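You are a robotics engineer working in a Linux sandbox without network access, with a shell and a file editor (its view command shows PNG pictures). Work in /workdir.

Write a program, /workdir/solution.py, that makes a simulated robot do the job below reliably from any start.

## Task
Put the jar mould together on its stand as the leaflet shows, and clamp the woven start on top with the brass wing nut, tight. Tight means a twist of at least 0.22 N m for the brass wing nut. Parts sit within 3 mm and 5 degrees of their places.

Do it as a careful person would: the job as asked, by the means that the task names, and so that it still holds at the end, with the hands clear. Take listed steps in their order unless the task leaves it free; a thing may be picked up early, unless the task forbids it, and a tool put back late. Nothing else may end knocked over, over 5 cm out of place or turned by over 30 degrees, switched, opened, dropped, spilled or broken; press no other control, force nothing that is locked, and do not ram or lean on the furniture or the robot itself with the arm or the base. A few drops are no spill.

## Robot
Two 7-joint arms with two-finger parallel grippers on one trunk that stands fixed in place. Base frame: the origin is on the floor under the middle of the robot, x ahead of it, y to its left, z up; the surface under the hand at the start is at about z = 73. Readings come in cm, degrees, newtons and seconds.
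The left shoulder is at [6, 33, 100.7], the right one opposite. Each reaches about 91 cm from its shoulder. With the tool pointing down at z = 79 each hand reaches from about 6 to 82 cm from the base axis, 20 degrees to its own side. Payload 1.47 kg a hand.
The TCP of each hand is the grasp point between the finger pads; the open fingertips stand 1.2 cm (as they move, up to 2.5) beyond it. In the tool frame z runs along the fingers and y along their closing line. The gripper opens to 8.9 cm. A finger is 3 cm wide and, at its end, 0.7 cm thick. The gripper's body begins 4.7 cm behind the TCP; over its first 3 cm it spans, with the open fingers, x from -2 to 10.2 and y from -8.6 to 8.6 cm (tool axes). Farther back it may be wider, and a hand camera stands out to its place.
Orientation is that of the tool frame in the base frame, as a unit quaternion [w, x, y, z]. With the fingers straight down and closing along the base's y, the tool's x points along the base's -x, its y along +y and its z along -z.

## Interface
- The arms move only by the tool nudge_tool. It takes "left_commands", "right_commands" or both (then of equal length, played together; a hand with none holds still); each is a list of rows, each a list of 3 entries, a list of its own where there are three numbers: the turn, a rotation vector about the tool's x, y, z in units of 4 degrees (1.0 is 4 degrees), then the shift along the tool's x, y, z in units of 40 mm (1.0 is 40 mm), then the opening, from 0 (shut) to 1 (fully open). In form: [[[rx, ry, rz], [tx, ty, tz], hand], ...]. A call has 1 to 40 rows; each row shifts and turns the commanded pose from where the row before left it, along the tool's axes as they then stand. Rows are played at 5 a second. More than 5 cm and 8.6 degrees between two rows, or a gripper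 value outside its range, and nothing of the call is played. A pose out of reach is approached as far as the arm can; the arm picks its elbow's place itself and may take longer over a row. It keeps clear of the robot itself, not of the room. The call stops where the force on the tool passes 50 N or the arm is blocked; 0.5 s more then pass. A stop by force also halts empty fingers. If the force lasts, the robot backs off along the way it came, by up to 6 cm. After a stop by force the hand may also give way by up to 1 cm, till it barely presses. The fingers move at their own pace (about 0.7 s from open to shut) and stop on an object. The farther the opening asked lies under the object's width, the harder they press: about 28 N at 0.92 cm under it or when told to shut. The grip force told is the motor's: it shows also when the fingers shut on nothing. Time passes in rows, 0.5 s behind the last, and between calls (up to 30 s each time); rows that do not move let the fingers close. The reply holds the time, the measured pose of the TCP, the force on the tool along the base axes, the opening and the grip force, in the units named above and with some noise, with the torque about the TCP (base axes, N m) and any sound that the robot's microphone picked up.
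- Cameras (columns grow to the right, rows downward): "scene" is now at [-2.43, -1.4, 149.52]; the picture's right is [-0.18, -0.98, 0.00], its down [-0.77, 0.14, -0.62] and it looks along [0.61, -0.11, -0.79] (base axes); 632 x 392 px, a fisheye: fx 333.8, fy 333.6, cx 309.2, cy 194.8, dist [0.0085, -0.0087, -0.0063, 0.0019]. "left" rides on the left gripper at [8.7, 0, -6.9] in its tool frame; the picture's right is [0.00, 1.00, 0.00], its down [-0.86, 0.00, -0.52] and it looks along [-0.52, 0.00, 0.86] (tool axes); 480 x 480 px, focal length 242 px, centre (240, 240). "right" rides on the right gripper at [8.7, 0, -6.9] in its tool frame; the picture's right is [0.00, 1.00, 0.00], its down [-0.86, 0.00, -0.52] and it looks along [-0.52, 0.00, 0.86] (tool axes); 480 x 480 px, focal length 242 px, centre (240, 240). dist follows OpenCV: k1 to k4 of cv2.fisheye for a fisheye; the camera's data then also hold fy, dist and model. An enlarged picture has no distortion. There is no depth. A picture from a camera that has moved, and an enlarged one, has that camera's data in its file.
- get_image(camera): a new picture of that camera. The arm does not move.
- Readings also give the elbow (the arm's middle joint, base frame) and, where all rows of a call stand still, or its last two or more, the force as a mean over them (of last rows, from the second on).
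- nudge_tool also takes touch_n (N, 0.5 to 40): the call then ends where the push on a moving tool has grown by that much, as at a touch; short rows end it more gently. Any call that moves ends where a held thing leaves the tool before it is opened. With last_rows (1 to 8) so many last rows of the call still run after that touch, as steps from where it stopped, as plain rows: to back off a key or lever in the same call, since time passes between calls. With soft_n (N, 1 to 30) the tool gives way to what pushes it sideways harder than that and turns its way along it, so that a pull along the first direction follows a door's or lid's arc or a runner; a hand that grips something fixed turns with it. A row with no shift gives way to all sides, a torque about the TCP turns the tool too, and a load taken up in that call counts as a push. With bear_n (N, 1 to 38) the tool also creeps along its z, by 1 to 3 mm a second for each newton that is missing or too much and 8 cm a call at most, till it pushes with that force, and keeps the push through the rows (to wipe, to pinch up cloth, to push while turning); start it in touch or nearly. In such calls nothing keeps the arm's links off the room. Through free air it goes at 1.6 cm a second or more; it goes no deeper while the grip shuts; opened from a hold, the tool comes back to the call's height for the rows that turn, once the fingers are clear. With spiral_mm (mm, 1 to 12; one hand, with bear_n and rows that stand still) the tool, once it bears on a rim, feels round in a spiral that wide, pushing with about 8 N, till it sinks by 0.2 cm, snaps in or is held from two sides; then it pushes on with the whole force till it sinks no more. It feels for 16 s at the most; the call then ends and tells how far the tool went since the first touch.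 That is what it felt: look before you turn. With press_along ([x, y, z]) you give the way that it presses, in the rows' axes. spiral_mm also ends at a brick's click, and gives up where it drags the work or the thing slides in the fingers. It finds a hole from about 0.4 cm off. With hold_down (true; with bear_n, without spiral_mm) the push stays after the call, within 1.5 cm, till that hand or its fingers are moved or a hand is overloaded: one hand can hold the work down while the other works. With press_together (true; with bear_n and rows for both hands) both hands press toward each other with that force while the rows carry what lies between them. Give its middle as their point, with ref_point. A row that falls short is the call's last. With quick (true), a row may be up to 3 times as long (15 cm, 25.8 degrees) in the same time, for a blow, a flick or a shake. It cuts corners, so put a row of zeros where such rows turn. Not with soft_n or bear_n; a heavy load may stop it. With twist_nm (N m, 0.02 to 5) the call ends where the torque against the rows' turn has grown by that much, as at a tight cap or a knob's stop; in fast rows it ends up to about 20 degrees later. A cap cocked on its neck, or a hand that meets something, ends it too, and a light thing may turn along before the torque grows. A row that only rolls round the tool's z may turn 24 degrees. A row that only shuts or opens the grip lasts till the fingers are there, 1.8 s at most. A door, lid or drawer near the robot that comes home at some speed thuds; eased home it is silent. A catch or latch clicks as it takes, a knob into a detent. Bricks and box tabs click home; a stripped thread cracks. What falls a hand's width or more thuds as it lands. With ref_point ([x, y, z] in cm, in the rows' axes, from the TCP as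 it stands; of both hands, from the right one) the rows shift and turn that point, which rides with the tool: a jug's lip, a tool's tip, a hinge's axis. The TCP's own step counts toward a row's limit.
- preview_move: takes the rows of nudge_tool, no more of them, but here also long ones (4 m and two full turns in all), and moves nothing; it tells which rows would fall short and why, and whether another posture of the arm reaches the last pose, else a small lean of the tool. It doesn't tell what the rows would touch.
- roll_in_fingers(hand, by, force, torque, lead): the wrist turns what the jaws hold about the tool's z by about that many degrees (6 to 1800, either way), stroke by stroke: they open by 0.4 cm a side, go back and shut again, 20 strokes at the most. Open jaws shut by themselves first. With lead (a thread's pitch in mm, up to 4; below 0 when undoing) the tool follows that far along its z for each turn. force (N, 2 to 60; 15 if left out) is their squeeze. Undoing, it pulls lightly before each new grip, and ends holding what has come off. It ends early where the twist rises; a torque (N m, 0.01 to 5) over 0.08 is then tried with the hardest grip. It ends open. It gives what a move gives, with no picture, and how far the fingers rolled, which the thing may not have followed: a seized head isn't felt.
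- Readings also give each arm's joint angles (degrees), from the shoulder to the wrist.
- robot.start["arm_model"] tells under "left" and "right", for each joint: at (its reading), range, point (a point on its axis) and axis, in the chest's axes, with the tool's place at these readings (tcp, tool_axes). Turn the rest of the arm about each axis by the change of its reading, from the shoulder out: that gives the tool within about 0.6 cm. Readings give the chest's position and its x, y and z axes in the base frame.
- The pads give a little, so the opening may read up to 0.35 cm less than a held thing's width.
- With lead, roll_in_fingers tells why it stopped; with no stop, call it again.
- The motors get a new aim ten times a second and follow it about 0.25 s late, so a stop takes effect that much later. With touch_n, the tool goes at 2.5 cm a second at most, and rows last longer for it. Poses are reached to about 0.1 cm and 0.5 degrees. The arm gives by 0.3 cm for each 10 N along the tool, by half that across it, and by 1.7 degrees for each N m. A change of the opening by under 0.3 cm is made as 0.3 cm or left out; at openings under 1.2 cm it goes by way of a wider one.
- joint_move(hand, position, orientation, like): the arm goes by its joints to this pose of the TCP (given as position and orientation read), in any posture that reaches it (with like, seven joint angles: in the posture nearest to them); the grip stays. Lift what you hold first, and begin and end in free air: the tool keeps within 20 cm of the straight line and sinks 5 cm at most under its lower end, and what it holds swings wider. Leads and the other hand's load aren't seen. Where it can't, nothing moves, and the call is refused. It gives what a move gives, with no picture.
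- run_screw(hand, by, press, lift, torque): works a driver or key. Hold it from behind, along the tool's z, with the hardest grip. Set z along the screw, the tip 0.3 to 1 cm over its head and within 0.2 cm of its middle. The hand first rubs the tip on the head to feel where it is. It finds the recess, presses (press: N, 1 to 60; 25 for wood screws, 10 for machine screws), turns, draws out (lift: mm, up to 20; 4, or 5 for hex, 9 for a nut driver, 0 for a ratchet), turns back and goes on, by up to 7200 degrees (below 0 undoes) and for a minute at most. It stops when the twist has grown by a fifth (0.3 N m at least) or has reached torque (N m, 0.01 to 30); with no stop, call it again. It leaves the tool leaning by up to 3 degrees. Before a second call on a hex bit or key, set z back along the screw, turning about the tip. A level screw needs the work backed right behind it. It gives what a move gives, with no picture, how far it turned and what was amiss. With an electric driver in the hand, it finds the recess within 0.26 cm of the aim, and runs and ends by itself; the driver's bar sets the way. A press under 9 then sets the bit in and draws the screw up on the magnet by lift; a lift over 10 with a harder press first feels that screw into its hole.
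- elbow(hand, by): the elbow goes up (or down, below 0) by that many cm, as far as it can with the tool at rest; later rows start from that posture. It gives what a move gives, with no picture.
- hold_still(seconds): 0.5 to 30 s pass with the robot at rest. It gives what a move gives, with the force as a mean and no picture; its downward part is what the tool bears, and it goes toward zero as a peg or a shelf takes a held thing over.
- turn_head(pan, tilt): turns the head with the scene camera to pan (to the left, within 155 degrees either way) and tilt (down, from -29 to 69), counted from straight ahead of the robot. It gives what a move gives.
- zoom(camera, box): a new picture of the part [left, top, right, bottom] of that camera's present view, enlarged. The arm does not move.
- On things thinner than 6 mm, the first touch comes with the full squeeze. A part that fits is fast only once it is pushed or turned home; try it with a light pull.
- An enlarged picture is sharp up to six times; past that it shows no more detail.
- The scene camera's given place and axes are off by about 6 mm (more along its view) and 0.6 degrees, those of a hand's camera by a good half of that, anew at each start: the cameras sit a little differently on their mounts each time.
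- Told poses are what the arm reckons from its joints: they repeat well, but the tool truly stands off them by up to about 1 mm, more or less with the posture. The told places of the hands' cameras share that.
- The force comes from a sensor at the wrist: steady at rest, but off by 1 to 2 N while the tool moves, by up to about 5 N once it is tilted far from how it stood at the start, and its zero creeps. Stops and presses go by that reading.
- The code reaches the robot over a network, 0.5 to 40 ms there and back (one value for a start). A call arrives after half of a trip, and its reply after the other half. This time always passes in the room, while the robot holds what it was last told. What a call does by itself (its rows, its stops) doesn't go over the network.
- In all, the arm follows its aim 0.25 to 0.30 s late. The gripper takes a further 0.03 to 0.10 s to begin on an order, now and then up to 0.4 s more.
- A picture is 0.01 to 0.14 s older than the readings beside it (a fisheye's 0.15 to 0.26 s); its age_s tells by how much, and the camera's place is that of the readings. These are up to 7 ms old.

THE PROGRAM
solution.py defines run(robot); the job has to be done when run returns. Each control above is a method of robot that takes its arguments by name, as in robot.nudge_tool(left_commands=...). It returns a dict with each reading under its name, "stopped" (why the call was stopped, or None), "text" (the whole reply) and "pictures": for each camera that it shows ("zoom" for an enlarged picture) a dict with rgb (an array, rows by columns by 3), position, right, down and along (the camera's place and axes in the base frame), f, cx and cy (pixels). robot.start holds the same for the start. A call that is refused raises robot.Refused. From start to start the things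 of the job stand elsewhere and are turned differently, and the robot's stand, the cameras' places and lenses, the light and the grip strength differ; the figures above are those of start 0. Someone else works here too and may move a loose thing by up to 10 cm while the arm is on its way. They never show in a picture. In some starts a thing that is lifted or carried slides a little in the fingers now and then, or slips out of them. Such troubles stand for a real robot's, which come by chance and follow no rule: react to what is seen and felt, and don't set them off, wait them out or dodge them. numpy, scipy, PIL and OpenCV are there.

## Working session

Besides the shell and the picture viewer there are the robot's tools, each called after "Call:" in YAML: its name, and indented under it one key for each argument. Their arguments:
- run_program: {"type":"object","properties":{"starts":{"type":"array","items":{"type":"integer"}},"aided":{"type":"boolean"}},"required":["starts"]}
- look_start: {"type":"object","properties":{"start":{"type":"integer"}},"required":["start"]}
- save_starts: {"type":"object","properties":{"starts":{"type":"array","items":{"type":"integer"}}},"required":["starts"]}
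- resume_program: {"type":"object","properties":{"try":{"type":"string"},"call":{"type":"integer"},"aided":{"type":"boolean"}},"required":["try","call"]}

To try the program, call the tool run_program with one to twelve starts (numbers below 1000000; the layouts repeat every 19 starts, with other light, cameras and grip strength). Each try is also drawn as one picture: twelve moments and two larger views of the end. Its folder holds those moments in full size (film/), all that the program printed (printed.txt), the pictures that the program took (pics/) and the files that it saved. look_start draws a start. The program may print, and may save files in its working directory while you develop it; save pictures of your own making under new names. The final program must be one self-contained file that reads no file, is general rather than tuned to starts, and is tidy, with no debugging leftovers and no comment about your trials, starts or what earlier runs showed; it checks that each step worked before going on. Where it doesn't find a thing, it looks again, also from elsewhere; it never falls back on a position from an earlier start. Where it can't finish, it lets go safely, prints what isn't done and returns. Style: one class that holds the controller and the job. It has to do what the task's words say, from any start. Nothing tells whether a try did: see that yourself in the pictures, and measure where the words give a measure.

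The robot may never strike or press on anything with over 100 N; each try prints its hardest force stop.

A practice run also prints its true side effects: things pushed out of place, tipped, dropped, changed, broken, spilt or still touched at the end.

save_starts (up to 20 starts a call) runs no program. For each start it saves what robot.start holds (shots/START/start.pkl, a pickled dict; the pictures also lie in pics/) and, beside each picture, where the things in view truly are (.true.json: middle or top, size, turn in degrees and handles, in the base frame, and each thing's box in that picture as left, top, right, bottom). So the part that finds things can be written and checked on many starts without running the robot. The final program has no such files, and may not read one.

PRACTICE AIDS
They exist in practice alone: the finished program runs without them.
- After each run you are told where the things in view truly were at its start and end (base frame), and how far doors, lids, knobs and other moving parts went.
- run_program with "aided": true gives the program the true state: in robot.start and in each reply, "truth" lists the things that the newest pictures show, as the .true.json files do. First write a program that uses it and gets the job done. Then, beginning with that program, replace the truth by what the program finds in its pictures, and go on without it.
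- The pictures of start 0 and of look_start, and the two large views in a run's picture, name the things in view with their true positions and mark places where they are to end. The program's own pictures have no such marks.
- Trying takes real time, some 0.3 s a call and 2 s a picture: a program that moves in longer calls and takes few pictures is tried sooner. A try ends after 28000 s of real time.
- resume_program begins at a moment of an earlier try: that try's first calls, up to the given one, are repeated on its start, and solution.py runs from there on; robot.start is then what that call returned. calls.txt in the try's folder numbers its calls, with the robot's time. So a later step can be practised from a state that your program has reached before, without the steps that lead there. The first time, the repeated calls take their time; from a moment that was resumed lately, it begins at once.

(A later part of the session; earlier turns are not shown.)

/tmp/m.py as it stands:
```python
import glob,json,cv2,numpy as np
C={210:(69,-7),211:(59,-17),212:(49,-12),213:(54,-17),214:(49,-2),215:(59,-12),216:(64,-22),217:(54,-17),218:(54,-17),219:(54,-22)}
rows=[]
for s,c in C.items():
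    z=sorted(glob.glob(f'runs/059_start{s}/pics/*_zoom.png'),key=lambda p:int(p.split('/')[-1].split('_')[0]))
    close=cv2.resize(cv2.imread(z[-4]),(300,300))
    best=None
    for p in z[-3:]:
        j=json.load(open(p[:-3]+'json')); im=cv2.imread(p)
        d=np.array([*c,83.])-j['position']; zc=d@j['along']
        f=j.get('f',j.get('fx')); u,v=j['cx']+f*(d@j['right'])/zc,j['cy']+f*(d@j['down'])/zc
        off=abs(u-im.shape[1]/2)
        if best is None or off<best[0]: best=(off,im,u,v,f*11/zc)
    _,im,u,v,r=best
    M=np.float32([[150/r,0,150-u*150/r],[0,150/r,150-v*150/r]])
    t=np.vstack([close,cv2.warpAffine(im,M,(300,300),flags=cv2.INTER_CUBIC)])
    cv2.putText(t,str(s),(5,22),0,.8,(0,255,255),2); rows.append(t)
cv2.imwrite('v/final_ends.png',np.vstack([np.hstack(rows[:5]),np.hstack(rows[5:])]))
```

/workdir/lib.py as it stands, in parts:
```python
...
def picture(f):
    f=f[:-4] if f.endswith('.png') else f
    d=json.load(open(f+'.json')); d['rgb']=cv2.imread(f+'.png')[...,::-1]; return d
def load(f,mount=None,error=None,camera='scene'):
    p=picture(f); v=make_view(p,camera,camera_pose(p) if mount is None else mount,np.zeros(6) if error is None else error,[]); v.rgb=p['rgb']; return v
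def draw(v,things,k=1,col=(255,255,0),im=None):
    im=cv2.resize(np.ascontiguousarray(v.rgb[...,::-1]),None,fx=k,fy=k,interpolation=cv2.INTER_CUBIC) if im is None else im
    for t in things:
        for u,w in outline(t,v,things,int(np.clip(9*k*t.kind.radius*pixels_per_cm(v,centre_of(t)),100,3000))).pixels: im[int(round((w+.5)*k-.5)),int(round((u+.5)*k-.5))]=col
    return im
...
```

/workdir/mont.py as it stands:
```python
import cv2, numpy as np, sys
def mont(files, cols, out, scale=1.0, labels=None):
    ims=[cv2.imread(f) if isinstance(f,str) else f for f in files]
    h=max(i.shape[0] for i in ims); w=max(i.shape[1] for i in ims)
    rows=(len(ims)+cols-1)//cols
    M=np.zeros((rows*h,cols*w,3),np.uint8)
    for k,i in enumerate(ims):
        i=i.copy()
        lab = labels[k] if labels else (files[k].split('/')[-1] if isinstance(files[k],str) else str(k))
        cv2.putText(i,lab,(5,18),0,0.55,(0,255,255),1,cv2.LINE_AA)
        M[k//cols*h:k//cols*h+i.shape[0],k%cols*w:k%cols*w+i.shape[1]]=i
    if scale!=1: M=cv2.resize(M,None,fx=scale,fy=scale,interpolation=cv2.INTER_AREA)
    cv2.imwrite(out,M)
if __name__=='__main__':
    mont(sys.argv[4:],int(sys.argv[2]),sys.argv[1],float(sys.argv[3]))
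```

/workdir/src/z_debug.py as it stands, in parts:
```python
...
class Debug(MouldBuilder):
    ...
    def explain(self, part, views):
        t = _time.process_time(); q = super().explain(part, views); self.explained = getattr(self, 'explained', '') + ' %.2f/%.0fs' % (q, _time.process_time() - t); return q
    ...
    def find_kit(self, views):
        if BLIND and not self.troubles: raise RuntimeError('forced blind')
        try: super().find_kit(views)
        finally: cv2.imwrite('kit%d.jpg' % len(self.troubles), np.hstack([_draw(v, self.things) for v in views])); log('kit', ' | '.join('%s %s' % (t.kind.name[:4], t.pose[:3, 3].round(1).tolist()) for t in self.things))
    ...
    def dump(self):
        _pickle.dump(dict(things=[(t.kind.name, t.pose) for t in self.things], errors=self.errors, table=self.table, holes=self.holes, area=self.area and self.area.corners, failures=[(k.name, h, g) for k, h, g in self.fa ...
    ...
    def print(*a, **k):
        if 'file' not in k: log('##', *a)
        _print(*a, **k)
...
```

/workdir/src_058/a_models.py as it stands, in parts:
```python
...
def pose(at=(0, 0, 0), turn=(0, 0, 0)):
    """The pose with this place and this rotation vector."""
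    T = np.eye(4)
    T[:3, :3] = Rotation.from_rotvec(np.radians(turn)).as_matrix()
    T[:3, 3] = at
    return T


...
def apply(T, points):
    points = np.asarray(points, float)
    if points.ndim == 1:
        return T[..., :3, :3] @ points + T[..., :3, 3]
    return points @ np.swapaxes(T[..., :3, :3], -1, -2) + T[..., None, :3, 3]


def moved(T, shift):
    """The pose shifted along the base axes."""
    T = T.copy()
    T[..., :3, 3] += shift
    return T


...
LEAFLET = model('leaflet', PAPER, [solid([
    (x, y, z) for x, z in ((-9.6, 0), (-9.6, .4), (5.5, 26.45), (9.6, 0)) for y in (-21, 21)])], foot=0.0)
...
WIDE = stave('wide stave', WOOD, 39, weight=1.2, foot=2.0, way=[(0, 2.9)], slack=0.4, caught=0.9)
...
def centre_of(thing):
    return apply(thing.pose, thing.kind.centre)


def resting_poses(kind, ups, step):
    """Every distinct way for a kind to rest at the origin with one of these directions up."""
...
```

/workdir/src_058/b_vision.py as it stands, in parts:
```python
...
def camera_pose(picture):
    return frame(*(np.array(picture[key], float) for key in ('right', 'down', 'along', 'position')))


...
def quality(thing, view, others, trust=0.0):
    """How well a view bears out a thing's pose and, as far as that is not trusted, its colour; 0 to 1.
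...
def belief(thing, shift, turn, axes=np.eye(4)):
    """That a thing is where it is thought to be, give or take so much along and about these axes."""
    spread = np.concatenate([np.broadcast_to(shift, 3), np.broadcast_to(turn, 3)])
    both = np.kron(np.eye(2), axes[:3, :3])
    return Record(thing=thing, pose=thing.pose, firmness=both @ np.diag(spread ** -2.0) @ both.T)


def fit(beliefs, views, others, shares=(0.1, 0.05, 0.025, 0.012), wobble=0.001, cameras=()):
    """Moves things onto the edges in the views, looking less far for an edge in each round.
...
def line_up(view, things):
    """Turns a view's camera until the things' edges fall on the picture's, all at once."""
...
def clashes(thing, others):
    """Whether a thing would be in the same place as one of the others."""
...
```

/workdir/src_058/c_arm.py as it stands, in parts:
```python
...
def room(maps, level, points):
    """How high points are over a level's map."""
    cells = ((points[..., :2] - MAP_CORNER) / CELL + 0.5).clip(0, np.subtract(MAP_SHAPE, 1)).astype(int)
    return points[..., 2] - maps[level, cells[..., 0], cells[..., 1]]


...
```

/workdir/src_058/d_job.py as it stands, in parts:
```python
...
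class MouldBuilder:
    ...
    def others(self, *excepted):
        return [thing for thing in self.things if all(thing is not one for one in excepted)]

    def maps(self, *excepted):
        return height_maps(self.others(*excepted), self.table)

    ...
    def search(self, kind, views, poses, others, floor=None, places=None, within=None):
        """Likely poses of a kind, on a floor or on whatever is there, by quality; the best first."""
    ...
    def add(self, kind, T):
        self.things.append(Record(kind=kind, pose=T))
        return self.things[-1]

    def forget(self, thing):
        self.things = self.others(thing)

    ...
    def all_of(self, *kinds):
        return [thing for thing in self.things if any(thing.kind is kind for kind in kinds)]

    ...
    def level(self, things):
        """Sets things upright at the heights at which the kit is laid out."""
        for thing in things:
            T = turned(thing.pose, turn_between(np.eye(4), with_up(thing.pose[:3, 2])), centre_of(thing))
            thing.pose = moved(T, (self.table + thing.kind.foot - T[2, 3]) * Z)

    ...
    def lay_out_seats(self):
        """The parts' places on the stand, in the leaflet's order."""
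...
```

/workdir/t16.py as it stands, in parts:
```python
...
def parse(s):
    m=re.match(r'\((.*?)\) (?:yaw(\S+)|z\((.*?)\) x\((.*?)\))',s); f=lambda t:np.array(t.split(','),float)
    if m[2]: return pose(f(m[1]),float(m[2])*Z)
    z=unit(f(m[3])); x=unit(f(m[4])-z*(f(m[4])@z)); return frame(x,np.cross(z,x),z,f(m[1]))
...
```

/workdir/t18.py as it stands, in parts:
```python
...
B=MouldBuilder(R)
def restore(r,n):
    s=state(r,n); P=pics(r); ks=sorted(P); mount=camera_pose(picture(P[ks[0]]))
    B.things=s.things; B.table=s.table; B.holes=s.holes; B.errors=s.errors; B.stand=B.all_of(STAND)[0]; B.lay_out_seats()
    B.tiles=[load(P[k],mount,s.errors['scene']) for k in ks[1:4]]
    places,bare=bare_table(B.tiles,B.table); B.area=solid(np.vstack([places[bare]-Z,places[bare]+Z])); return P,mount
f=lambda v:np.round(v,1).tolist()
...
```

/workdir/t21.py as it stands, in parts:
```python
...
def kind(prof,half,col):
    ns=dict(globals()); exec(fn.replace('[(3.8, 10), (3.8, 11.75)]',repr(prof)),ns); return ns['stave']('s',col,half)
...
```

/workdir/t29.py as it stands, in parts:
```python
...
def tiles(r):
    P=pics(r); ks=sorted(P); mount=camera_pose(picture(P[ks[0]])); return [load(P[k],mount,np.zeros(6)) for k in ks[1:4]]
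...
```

View /workdir/runs/060_start228/film.png

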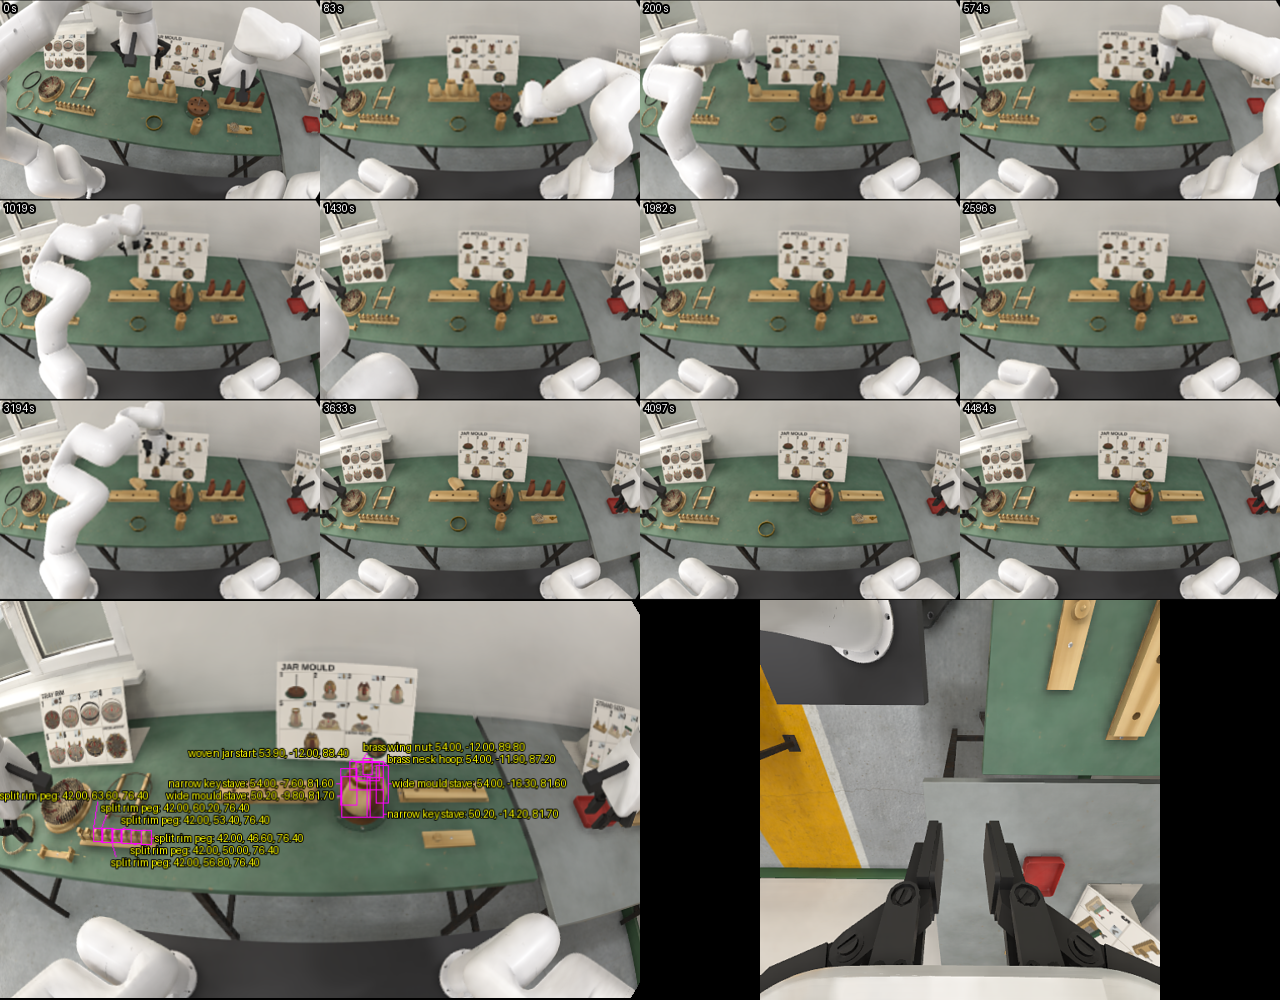

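```bash
cd /workdir; ls runs/060_start228/film; ls runs/060_start228/pics | grep scene.png | sort -n | tr '\n' ' '; grep -n "get_image" runs/060_start228/calls.txt | tr '\n' ';'
```

```text
00_0s.png
01_83s.png
02_200s.png
03_574s.png
04_1019s.png
05_1430s.png
06_1982s.png
07_2596s.png
08_3194s.png
09_3633s.png
10_4097s.png
11_4484s.png
000_scene.png 005_scene.png 145_scene.png 563_scene.png 728_scene.png 792_scene.png 982_scene.png 1013_scene.png 1123_scene.png 1242_scene.png 1435_scene.png 4:4 6.3 s get_image;121:121 212.5 s get_image;503:503 1983.2 s get_image;663:663 2632.3 s get_image;726:726 2865.1 s get_image;912:912 3543.2 s get_image;943:943 3633.3 s get_image;1052:1052 3903.9 s get_image;1171:1171 4096.8 s get_image;1363:1363 4483.8 s get_image;
```

```bash
cd /workdir && cat data.py t18.py | head -70; ls runs/060_start228/pics | grep png | sed 's/_.*//' | sort -n | sed -n 1,130p | tr '\n' ' '; sed -n 115,150p runs/060_start228/calls.txt | tr '\n' ';'; cat runs/060_start228/pics/146_zoom.json
```

```text
from lib import *
import re,ast
def cases(tag,runs):
    out=[]
    for r in runs:
        if not os.path.exists(r+'/log.txt'): continue
        P=dict(zip([int(l.split()[0]) for l in open(r+'/calls.txt') if 'zoom' in l or 'get_image' in l],sorted(glob.glob(r+'/pics/*.png'),key=lambda f:int(os.path.basename(f).split('_')[0]))[3:]))
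        L=open(r+'/log.txt').read().split('\n'); hand=None; err=None
        for l in L:
            if l.startswith('calibrated'): err=ast.literal_eval(l[l.index('{'):l.index('}')+1])
            if l.startswith('PICK'): hand='left' if ' left group' in l else 'right'
            m=re.match(r'\s+refit \[(\d+) .*? (d\d+) q (\S+) .* at \[(.*?)\] TRUE (\[.*?\]) yaw (\S+) tilt (\S+)',l)
            if m and os.path.exists(f'{r}/{m[2]}_{tag}.jpg') and int(m[1]) in P:
                v=load(P[int(m[1])],None,np.array(err[hand]),hand)
                out.append(Record(run=r,n=int(m[1]),v=v,true=np.array(ast.literal_eval(m[5])),tilt=float(m[7]),yaw=float(m[6]),got=np.array(m[4].split(),float),q=float(m[3])))
    return out
KINDS={k.name:k for k in (*PARTS,STAND,RACK,BOARD,PEG,LEAFLET)}
def pics(r):
    return dict(zip([int(l.split()[0]) for l in open(r+'/calls.txt') if 'zoom' in l or 'get_image' in l],sorted(glob.glob(r+'/pics/*.png'),key=lambda f:int(os.path.basename(f).split('_')[0]))[3:]))
def state(r,n=None):
    fs=sorted(glob.glob(r+'/state*.pkl'),key=lambda f:int(re.findall(r'(\d+)\.pkl',f)[0]))
    s=pickle.load(open(fs[0] if n is None else f'{r}/state{n}.pkl','rb')); s['things']=[Record(kind=KINDS[k],pose=T) for k,T in s['things']]; return Record(**s)
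def calib_views(r):
    P=pics(r); s=state(r); ks=sorted(P); mount=camera_pose(picture(P[ks[0]]))
    V=[load(P[k],mount,s.errors['scene']) for k in ks[1:5]]
    V+=[load(P[k],None,s.errors[h],h) for h,kk in (('left',ks[5:13]),('right',ks[13:21])) for k in kk]
    return s,V
from data import *
class R: start={'left_finger_gap':8.9,'right_finger_gap':8.9}
B=MouldBuilder(R)
def restore(r,n):
    s=state(r,n); P=pics(r); ks=sorted(P); mount=camera_pose(picture(P[ks[0]]))
    B.things=s.things; B.table=s.table; B.holes=s.holes; B.errors=s.errors; B.stand=B.all_of(STAND)[0]; B.lay_out_seats()
    B.tiles=[load(P[k],mount,s.errors['scene']) for k in ks[1:4]]
    places,bare=bare_table(B.tiles,B.table); B.area=solid(np.vstack([places[bare]-Z,places[bare]+Z])); return P,mount
f=lambda v:np.round(v,1).tolist()
if __name__=='__main__':
  for r,n,k in (('runs/030_start13',91,WIDE),('runs/030_start13',447,NARROW),('runs/030_start13',500,NARROW)):
    restore(r,n); part=min(B.all_of(k),key=lambda p:p.pose[2,2]); B.pushed_at=[]
    for rep in range(3):
        t=time.time(); D=B.drags(part); d=D[0]
        print(n,len(D),round(time.time()-t),'c',f(centre_of(part)),d.hand,round(d.cost,1),'tip',f(d.tip),'shift',f(d.shift),'axis',f(d.tool[:3,2]),'end',f(apply(d.end,k.centre)),f(d.end[:3,2])); B.pushed_at.append(d.tip)
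  P,mount=restore('runs/030_start15',794)
  ks=[k for k in sorted(P) if k>773][:3]; B.tiles=[load(P[k],mount,B.errors['scene']) for k in sorted(P) if k>773 and 'zoom' in P[k]][:3]
  B.things=B.others(*B.all_of(CORE)); t=time.time()
  for q,T in B.search(CORE,B.tiles,resting_poses(CORE,CORE.rests,15),B.things)[:6]: print(round(q,2),f(apply(T,CORE.centre)))
  print(time.time()-t)
000 000 000 005 006 007 008 009 015 016 020 021 024 025 029 030 038 039 043 044 048 049 052 053 064 068 076 081 085 090 091 099 104 108 111 116 117 125 130 135 145 146 147 148 151 155 162 165 178 181 193 196 200 204 208 211 214 219 223 226 230 233 239 242 245 249 250 251 252 253 259 262 265 269 272 275 279 282 287 291 294 298 301 305 308 311 314 320 324 327 331 334 337 340 344 348 351 354 358 361 364 368 371 374 377 381 384 387 391 394 398 401 404 407 413 416 421 424 427 431 434 437 440 443 449 452 455 458 461 465 115 201.9 s nudge_tool;116 203.3 s nudge_tool;117 205.3 s nudge_tool;118 206.6 s nudge_tool;119 211.4 s nudge_tool;120 212.5 s turn_head;121 212.5 s get_image;122 212.5 s zoom;123 212.6 s zoom;124 212.6 s zoom;125 213.2 s preview_move;126 218.0 s nudge_tool;127 218.1 s zoom;128 218.1 s preview_move;129 224.5 s nudge_tool;130 224.5 s zoom;131 229.8 s nudge_tool;132 236.5 s nudge_tool;133 237.8 s joint_move;134 237.8 s preview_move;135 242.7 s nudge_tool;136 242.7 s zoom;137 242.8 s preview_move;138 248.2 s nudge_tool;139 248.2 s zoom;140 264.0 s preview_move;141 266.1 s nudge_tool;142 270.0 s nudge_tool;143 271.6 s nudge_tool;144 273.9 s nudge_tool;145 276.1 s nudge_tool;146 279.2 s nudge_tool;147 281.0 s nudge_tool;148 281.1 s preview_move;149 283.3 s nudge_tool;150 283.4 s zoom;{"position": [-2.34, 0.01, 149.47], "right": [0.0014, -1.0, 0.0], "down": [-0.789, -0.0011, -0.6143], "along":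 [0.6143, 0.0009, -0.789], "f": 796.1, "cx": -154.2, "cy": 318.5, "age_s": 0.229}
```

```bash
cd /workdir && cat lib.py | head -40; python3 - <<'E'
import cv2,numpy as np
r='runs/060_start228/pics/'
ims=[cv2.resize(cv2.imread(r+f'{n}_zoom.png'),(400,400)) for n in (147,148,151,155,162,165,178,181,193,196,200,204)]
cv2.imwrite('v/s228.png',np.vstack([np.hstack(ims[i:i+4]) for i in (0,4,8)]))
E
```

```text
import json,pickle,glob,time,sys,os
exec(''.join(open(f).read() for f in sorted(glob.glob('/workdir/src/[a-y]_*.py'))))
from mont import mont
def picture(f):
    f=f[:-4] if f.endswith('.png') else f
    d=json.load(open(f+'.json')); d['rgb']=cv2.imread(f+'.png')[...,::-1]; return d
def load(f,mount=None,error=None,camera='scene'):
    p=picture(f); v=make_view(p,camera,camera_pose(p) if mount is None else mount,np.zeros(6) if error is None else error,[]); v.rgb=p['rgb']; return v
def draw(v,things,k=1,col=(255,255,0),im=None):
    im=cv2.resize(np.ascontiguousarray(v.rgb[...,::-1]),None,fx=k,fy=k,interpolation=cv2.INTER_CUBIC) if im is None else im
    for t in things:
        for u,w in outline(t,v,things,int(np.clip(9*k*t.kind.radius*pixels_per_cm(v,centre_of(t)),100,3000))).pixels: im[int(round((w+.5)*k-.5)),int(round((u+.5)*k-.5))]=col
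    return im
LAY={0:(54,-12),1:(69,-7),11:(69,-7),2:(59,-17),3:(49,-12),4:(54,-17),8:(54,-17),9:(54,-17),5:(49,-2),6:(59,-12),7:(64,-22),10:(54,-22),17:(54,-22),12:(49,-17),13:(64,-17),14:(59,-7),15:(49,-7),16:(64,-12),18:(54,-12)}
def world(n):
    S=np.array([*LAY[n%19],0.]); tr=json.load(open(f'/workdir/shots/{n%19}/pics/000_scene.true.json'))['things']
    g=lambda k:[t for t in tr if k in t['name']][0]
    W=[Record(kind=STAND,pose=pose(S+76.45*Z))]
    for k,s in ((WIDE,1),(NARROW,-1)):
        W+=[Record(kind=k,pose=pose(S+(5,s*y,75),180*Z)) for y in (17,26.5,36)]+[Record(kind=RACK,pose=pose(S+(5.4,s*26.5,75)))]
    W+=[Record(kind=BOARD,pose=pose(S+(-11,-24,73))),Record(kind=PEG,pose=pose(S+(-11,-20,75.2))),Record(kind=DISC,pose=pose(S+(-11,-20,75.2)))]
    W+=[Record(kind=k,pose=pose([*g(nm)['centre'][:2],73])) for k,nm in ((CORE,'core'),(HOOP,'neck hoop'))]
    t=g('wing nut'); T=pose(turn=t['yaw']*Z)@pose(turn=t['tilt']*X)
    W+=[Record(kind=NUT,pose=moved(T,np.array(t['centre'])-apply(T,NUT.centre)) if t['tilt'] else pose([*t['centre'][:2],73.75],t['yaw']*Z))]
    return W
```

View /workdir/v/s228.png

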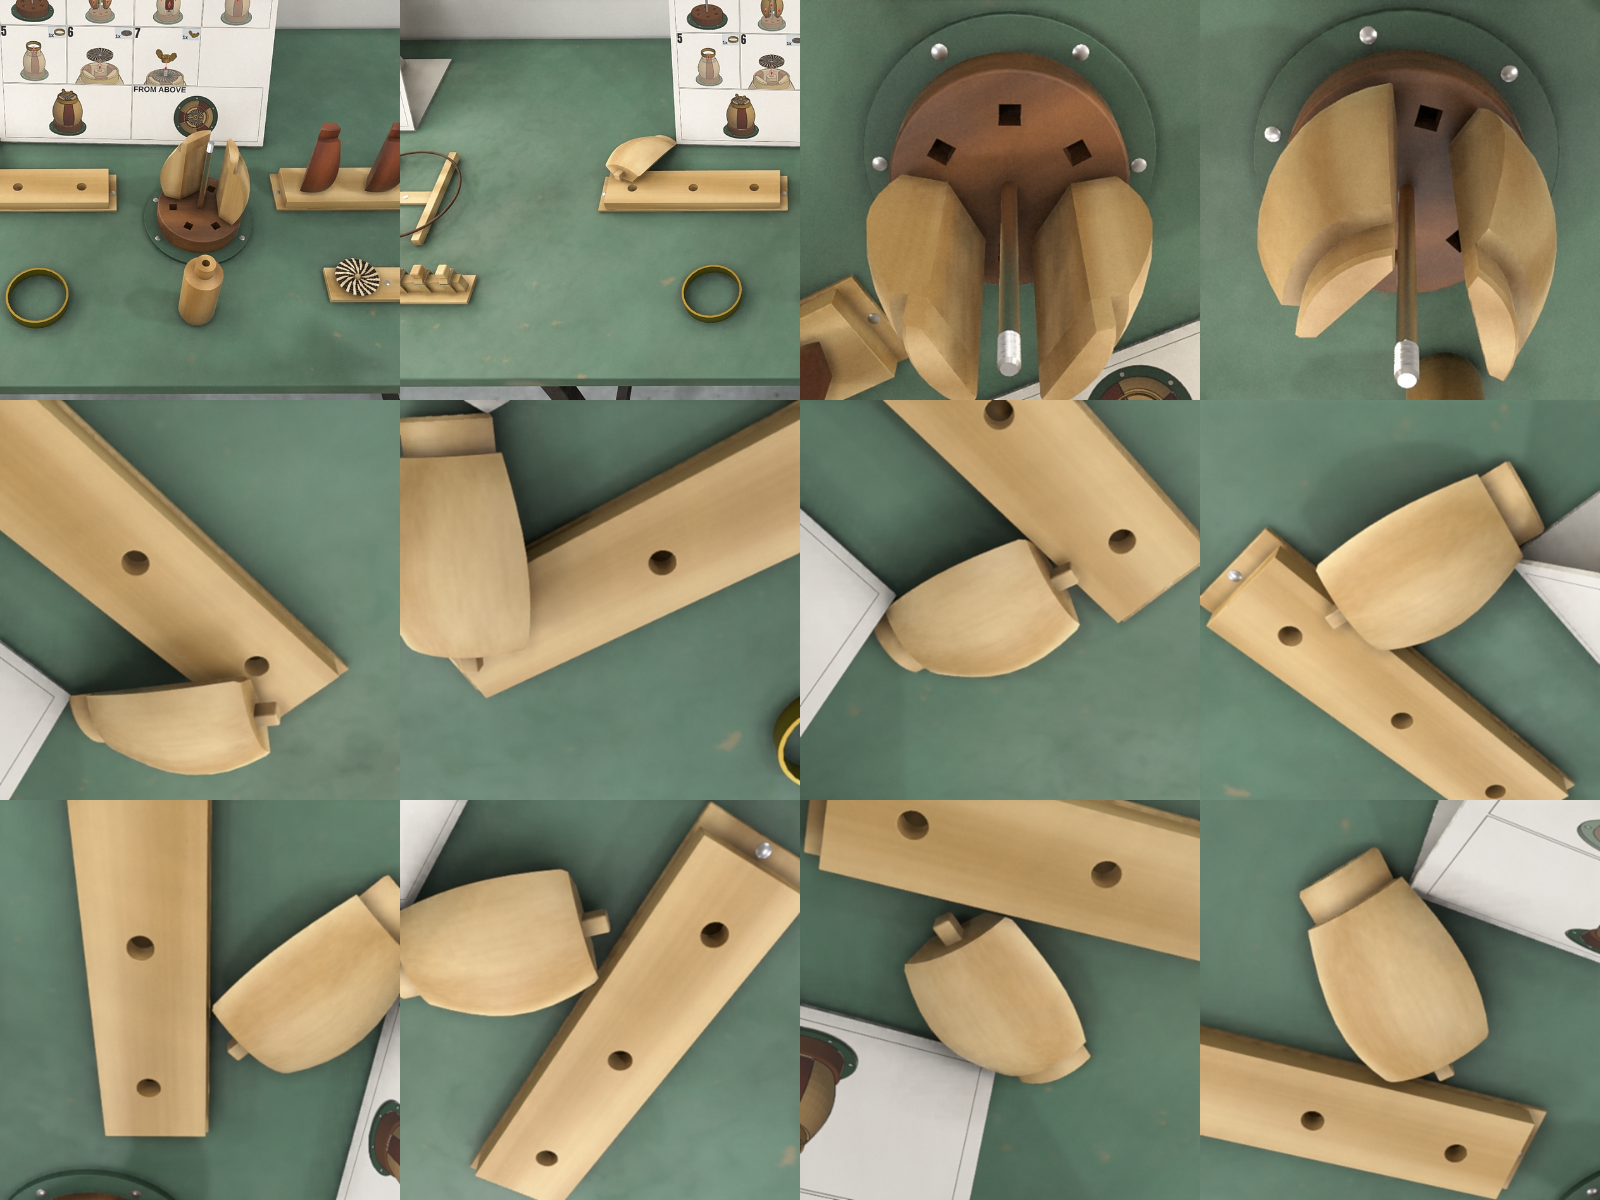

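```bash
cd /workdir && export OMP_NUM_THREADS=1 OPENBLAS_NUM_THREADS=1 && cat > t36.py <<'E'
from t18 import *
r='runs/060_start228'; P=lambda n:f'{r}/pics/{n:03d}_zoom.png'
mount=camera_pose(picture(f'{r}/pics/005_scene.png'))
B.tiles=[load(P(n),mount,B.errors['scene']) for n in (6,7,8)]
B.scene_view=lambda *a:load(P(9),mount,B.errors['scene'])
B.find_kit(B.tiles)
views=list(B.tiles); leaflets=B.all_of(LEAFLET); known=B.others(*leaflets)
for hand,ns in (('left',(15,20,24,29)),('right',(38,43,48,52))):
    for n in ns:
        wide,close=(load(P(k),None,B.errors[hand],hand) for k in (n,n+1))
        line_up(wide,known); fit([belief(t,.001,.001) for t in known],[wide],B.things,(.2,.1,.05),wobble=2); close.nudge+=wide.nudge; views+=[wide,close]
cams={v.camera for v in views}; B.level(known)
fit([belief(t,(3,3,.3),(.2,.2,5)) for t in known],views,B.things,(.1,.07,.05,.025),.06,cams)
B.table=73.; B.level(known)
fit([belief(t,(1,1,.005),(.1,.1,5)) for t in known],views,B.things,(.05,.025,.012,.012),.06,cams)
B.level(leaflets); fit([belief(l,(3,3,.01),(.01,.01,10)) for l in leaflets],views,B.things,(.2,.2,.1,.05,.025))
B.lay_out_seats(); B.things=B.others(*B.all_of(WIDE)); [B.add(WIDE,s.pose) for s in B.seats[:2]]
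print([(t.kind.name,f(t.pose[:3,3])) for t in B.things])
pickle.dump(dict(things=[(t.kind.name,t.pose) for t in B.things],errors=B.errors,table=B.table,holes=[]),open(r+'/state1.pkl','wb'))
E
python3 t36.py && cat > t37.py <<'E'
from t18 import *
r='runs/060_start228'; P=lambda n:f'{r}/pics/{n:03d}_zoom.png'
_,mount=restore(r,1)
B.tiles=[load(P(n),mount,B.errors['scene']) for n in (146,147,148)]
S=B.search(WIDE,B.tiles,resting_poses(WIDE,WIDE.rests,15),B.things)
for q,T in S[:6]: print(round(q,2),f(apply(T,WIDE.centre)),f(T[:3,2]),f(T[:3,0]))
ims=[draw(B.tiles[2],B.things+[Record(kind=WIDE,pose=S[0][1])])]
for ns,c in (((178,181),(63,19,76)),((200,204),(63,19,76))):
    V=[load(P(n),None,B.errors['left'],'left') for n in ns]
    part=B.add(WIDE,moved(S[0][1],c-apply(S[0][1],WIDE.centre))); t=time.time(); q=B.explain(part,V); cloud=apply(part.pose,WIDE.cloud)
    print(ns,q,round(time.time()-t),f(centre_of(part)),f(part.pose[:3,2]),f(part.pose[:3,0]),[round(quality(part,v,B.things),2) for v in V],cloud[:,2].min(),clashes(part,B.others(part)),room(B.maps(part),0,cloud).min())
    ims+=[draw(v,B.things) for v in V]; B.forget(part)
cv2.imwrite('v/s228b.png',np.hstack([cv2.resize(i,(400,400)) for i in ims]))
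E
python3 t37.py
```

```text
[('stand', [54.0, -11.9, 76.4]), ('narrow stave', [59.0, -47.9, 75.0]), ('narrow stave', [59.0, -28.9, 75.0]), ('narrow stave', [59.0, -38.4, 75.0]), ('rack', [59.2, -38.4, 75.0]), ('rack', [59.2, 14.6, 75.0]), ('leaflet', [78.4, -2.6, 73.0]), ('core', [39.3, -10.4, 73.0]), ('hoop', [41.0, 10.5, 73.0]), ('woven start', [43.0, -31.9, 75.2]), ('board', [43.0, -35.9, 73.0]), ('wide stave', [54.0, -15.7, 76.4]), ('wide stave', [57.3, -10.0, 76.4])]
0.68 [58.3, 18.6, 74.9] [-0.0, -1.0, 0.0] [0.0, 0.0, 1.0]
0.63 [40.8, 57.0, 75.7] [-0.2, 1.0, -0.0] [0.8, 0.2, 0.6]
0.63 [40.8, 57.0, 75.6] [-0.2, 1.0, -0.0] [0.8, 0.2, 0.6]
0.62 [65.7, 24.3, 74.8] [0.8, -0.6, 0.0] [0.0, 0.1, 1.0]
0.58 [41.2, 54.6, 75.7] [-0.1, -1.0, 0.0] [0.8, -0.1, 0.6]
0.58 [41.6, 54.8, 75.7] [-0.2, -1.0, 0.0] [0.8, -0.1, 0.6]
(178, 181) 0.8626709933157157 8 [68.2, 21.8, 75.5] [1.0, -0.2, -0.1] [0.1, -0.0, 1.0] [np.float64(0.74), np.float64(0.98)] 72.96686596188138 False -8.147549327770534
(200, 204) 0.48169716162327003 11 [59.5, 8.0, 74.6] [-0.0, -1.0, 0.1] [-0.1, -0.1, -1.0] [np.float64(0.62), np.float64(0.35)] 72.53254037341333 False -2.4175862745358927
```

View /workdir/v/s228b.png

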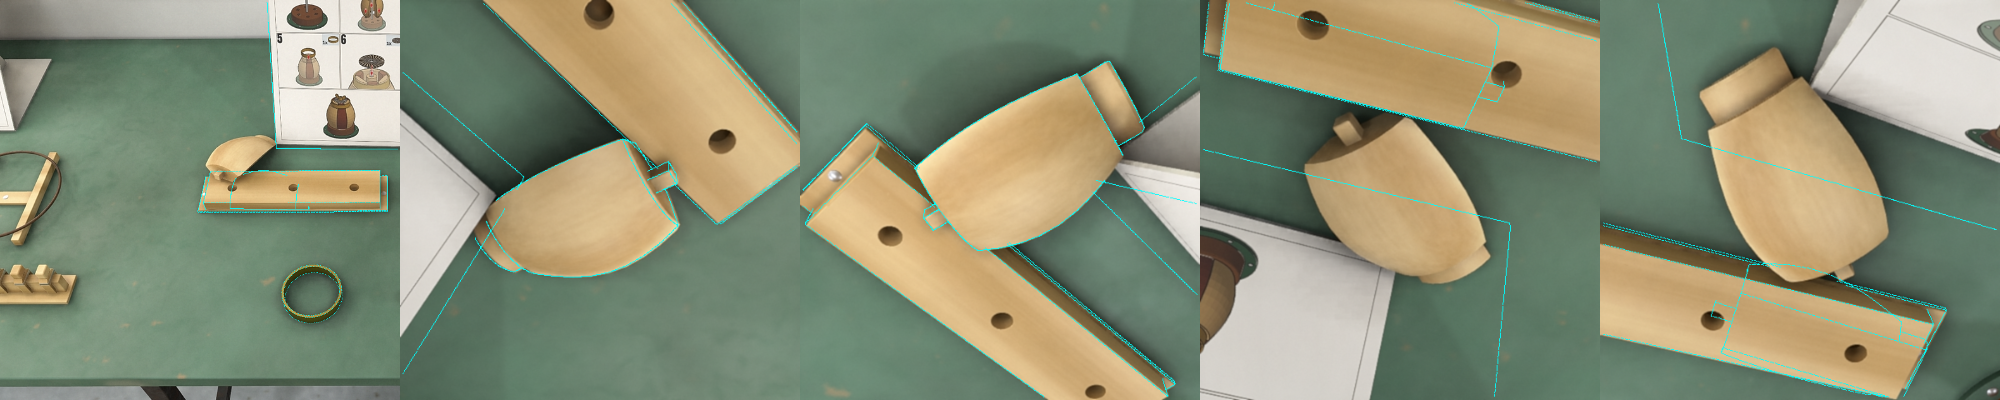

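```bash
cd /workdir && sed -i 's/^C=.*/C={220:(69,-7),221:(49,-17),222:(64,-17),223:(59,-7),224:(49,-7),225:(64,-12),226:(54,-22),227:(54,-12),228:(54,-12)}/; s/059_start/060_start/; s#^cv2.imwrite.*#rows.append(0*rows[0]); cv2.imwrite("v/final_ends2.png",np.vstack([np.hstack(rows[:5]),np.hstack(rows[5:])]))#' /tmp/m.py && python3 /tmp/m.py; md5sum solution.py runs/059_start210/solution.py runs/060_start228/solution.py; cat runs/059*/printed.txt runs/060*/printed.txt | grep -c slipped; grep -l slipped runs/059*/printed.txt runs/060*/printed.txt | wc -l
```

```text
104ea9a5511bf354d0b8da526f8ecff5  solution.py
104ea9a5511bf354d0b8da526f8ecff5  runs/059_start210/solution.py
104ea9a5511bf354d0b8da526f8ecff5  runs/060_start228/solution.py
13
9
```

```bash
cd /workdir && md5sum solution.py final_2.py && python -c "import ast;ast.parse(open('solution.py').read());print('ok')" && wc -l solution.py
```

```text
104ea9a5511bf354d0b8da526f8ecff5  solution.py
104ea9a5511bf354d0b8da526f8ecff5  final_2.py
ok
2034 solution.py
```

View /workdir/v/final_ends2.png

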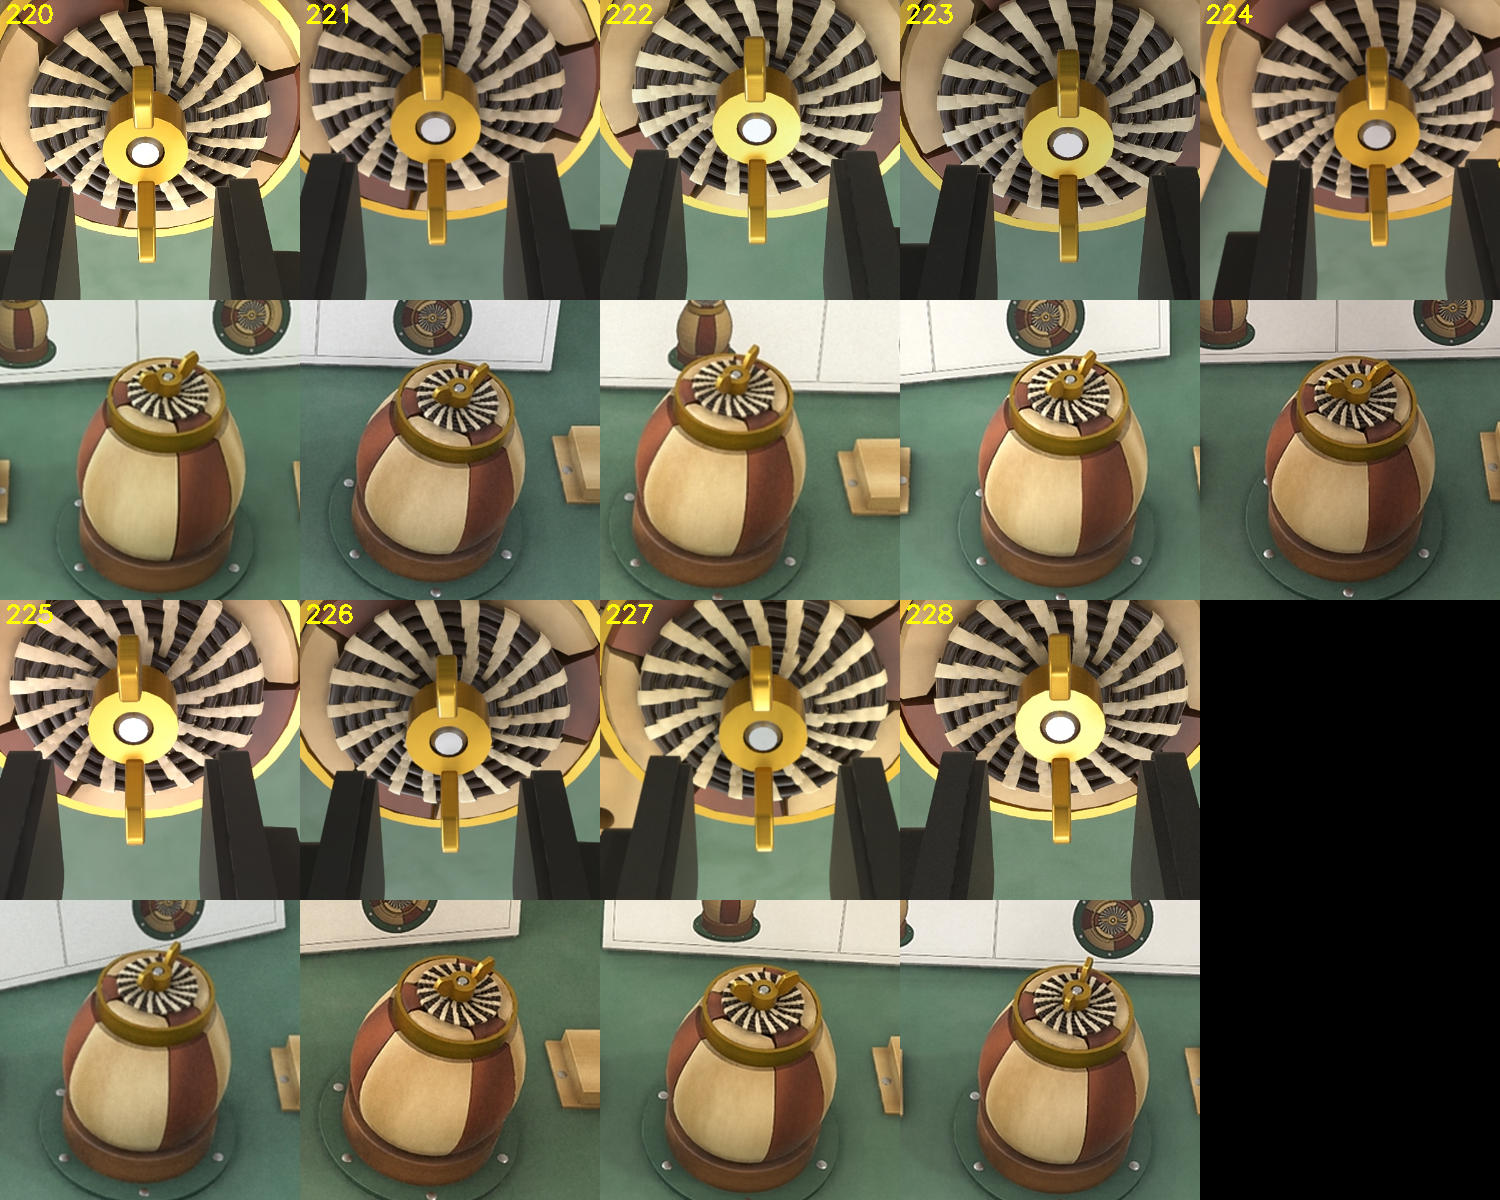

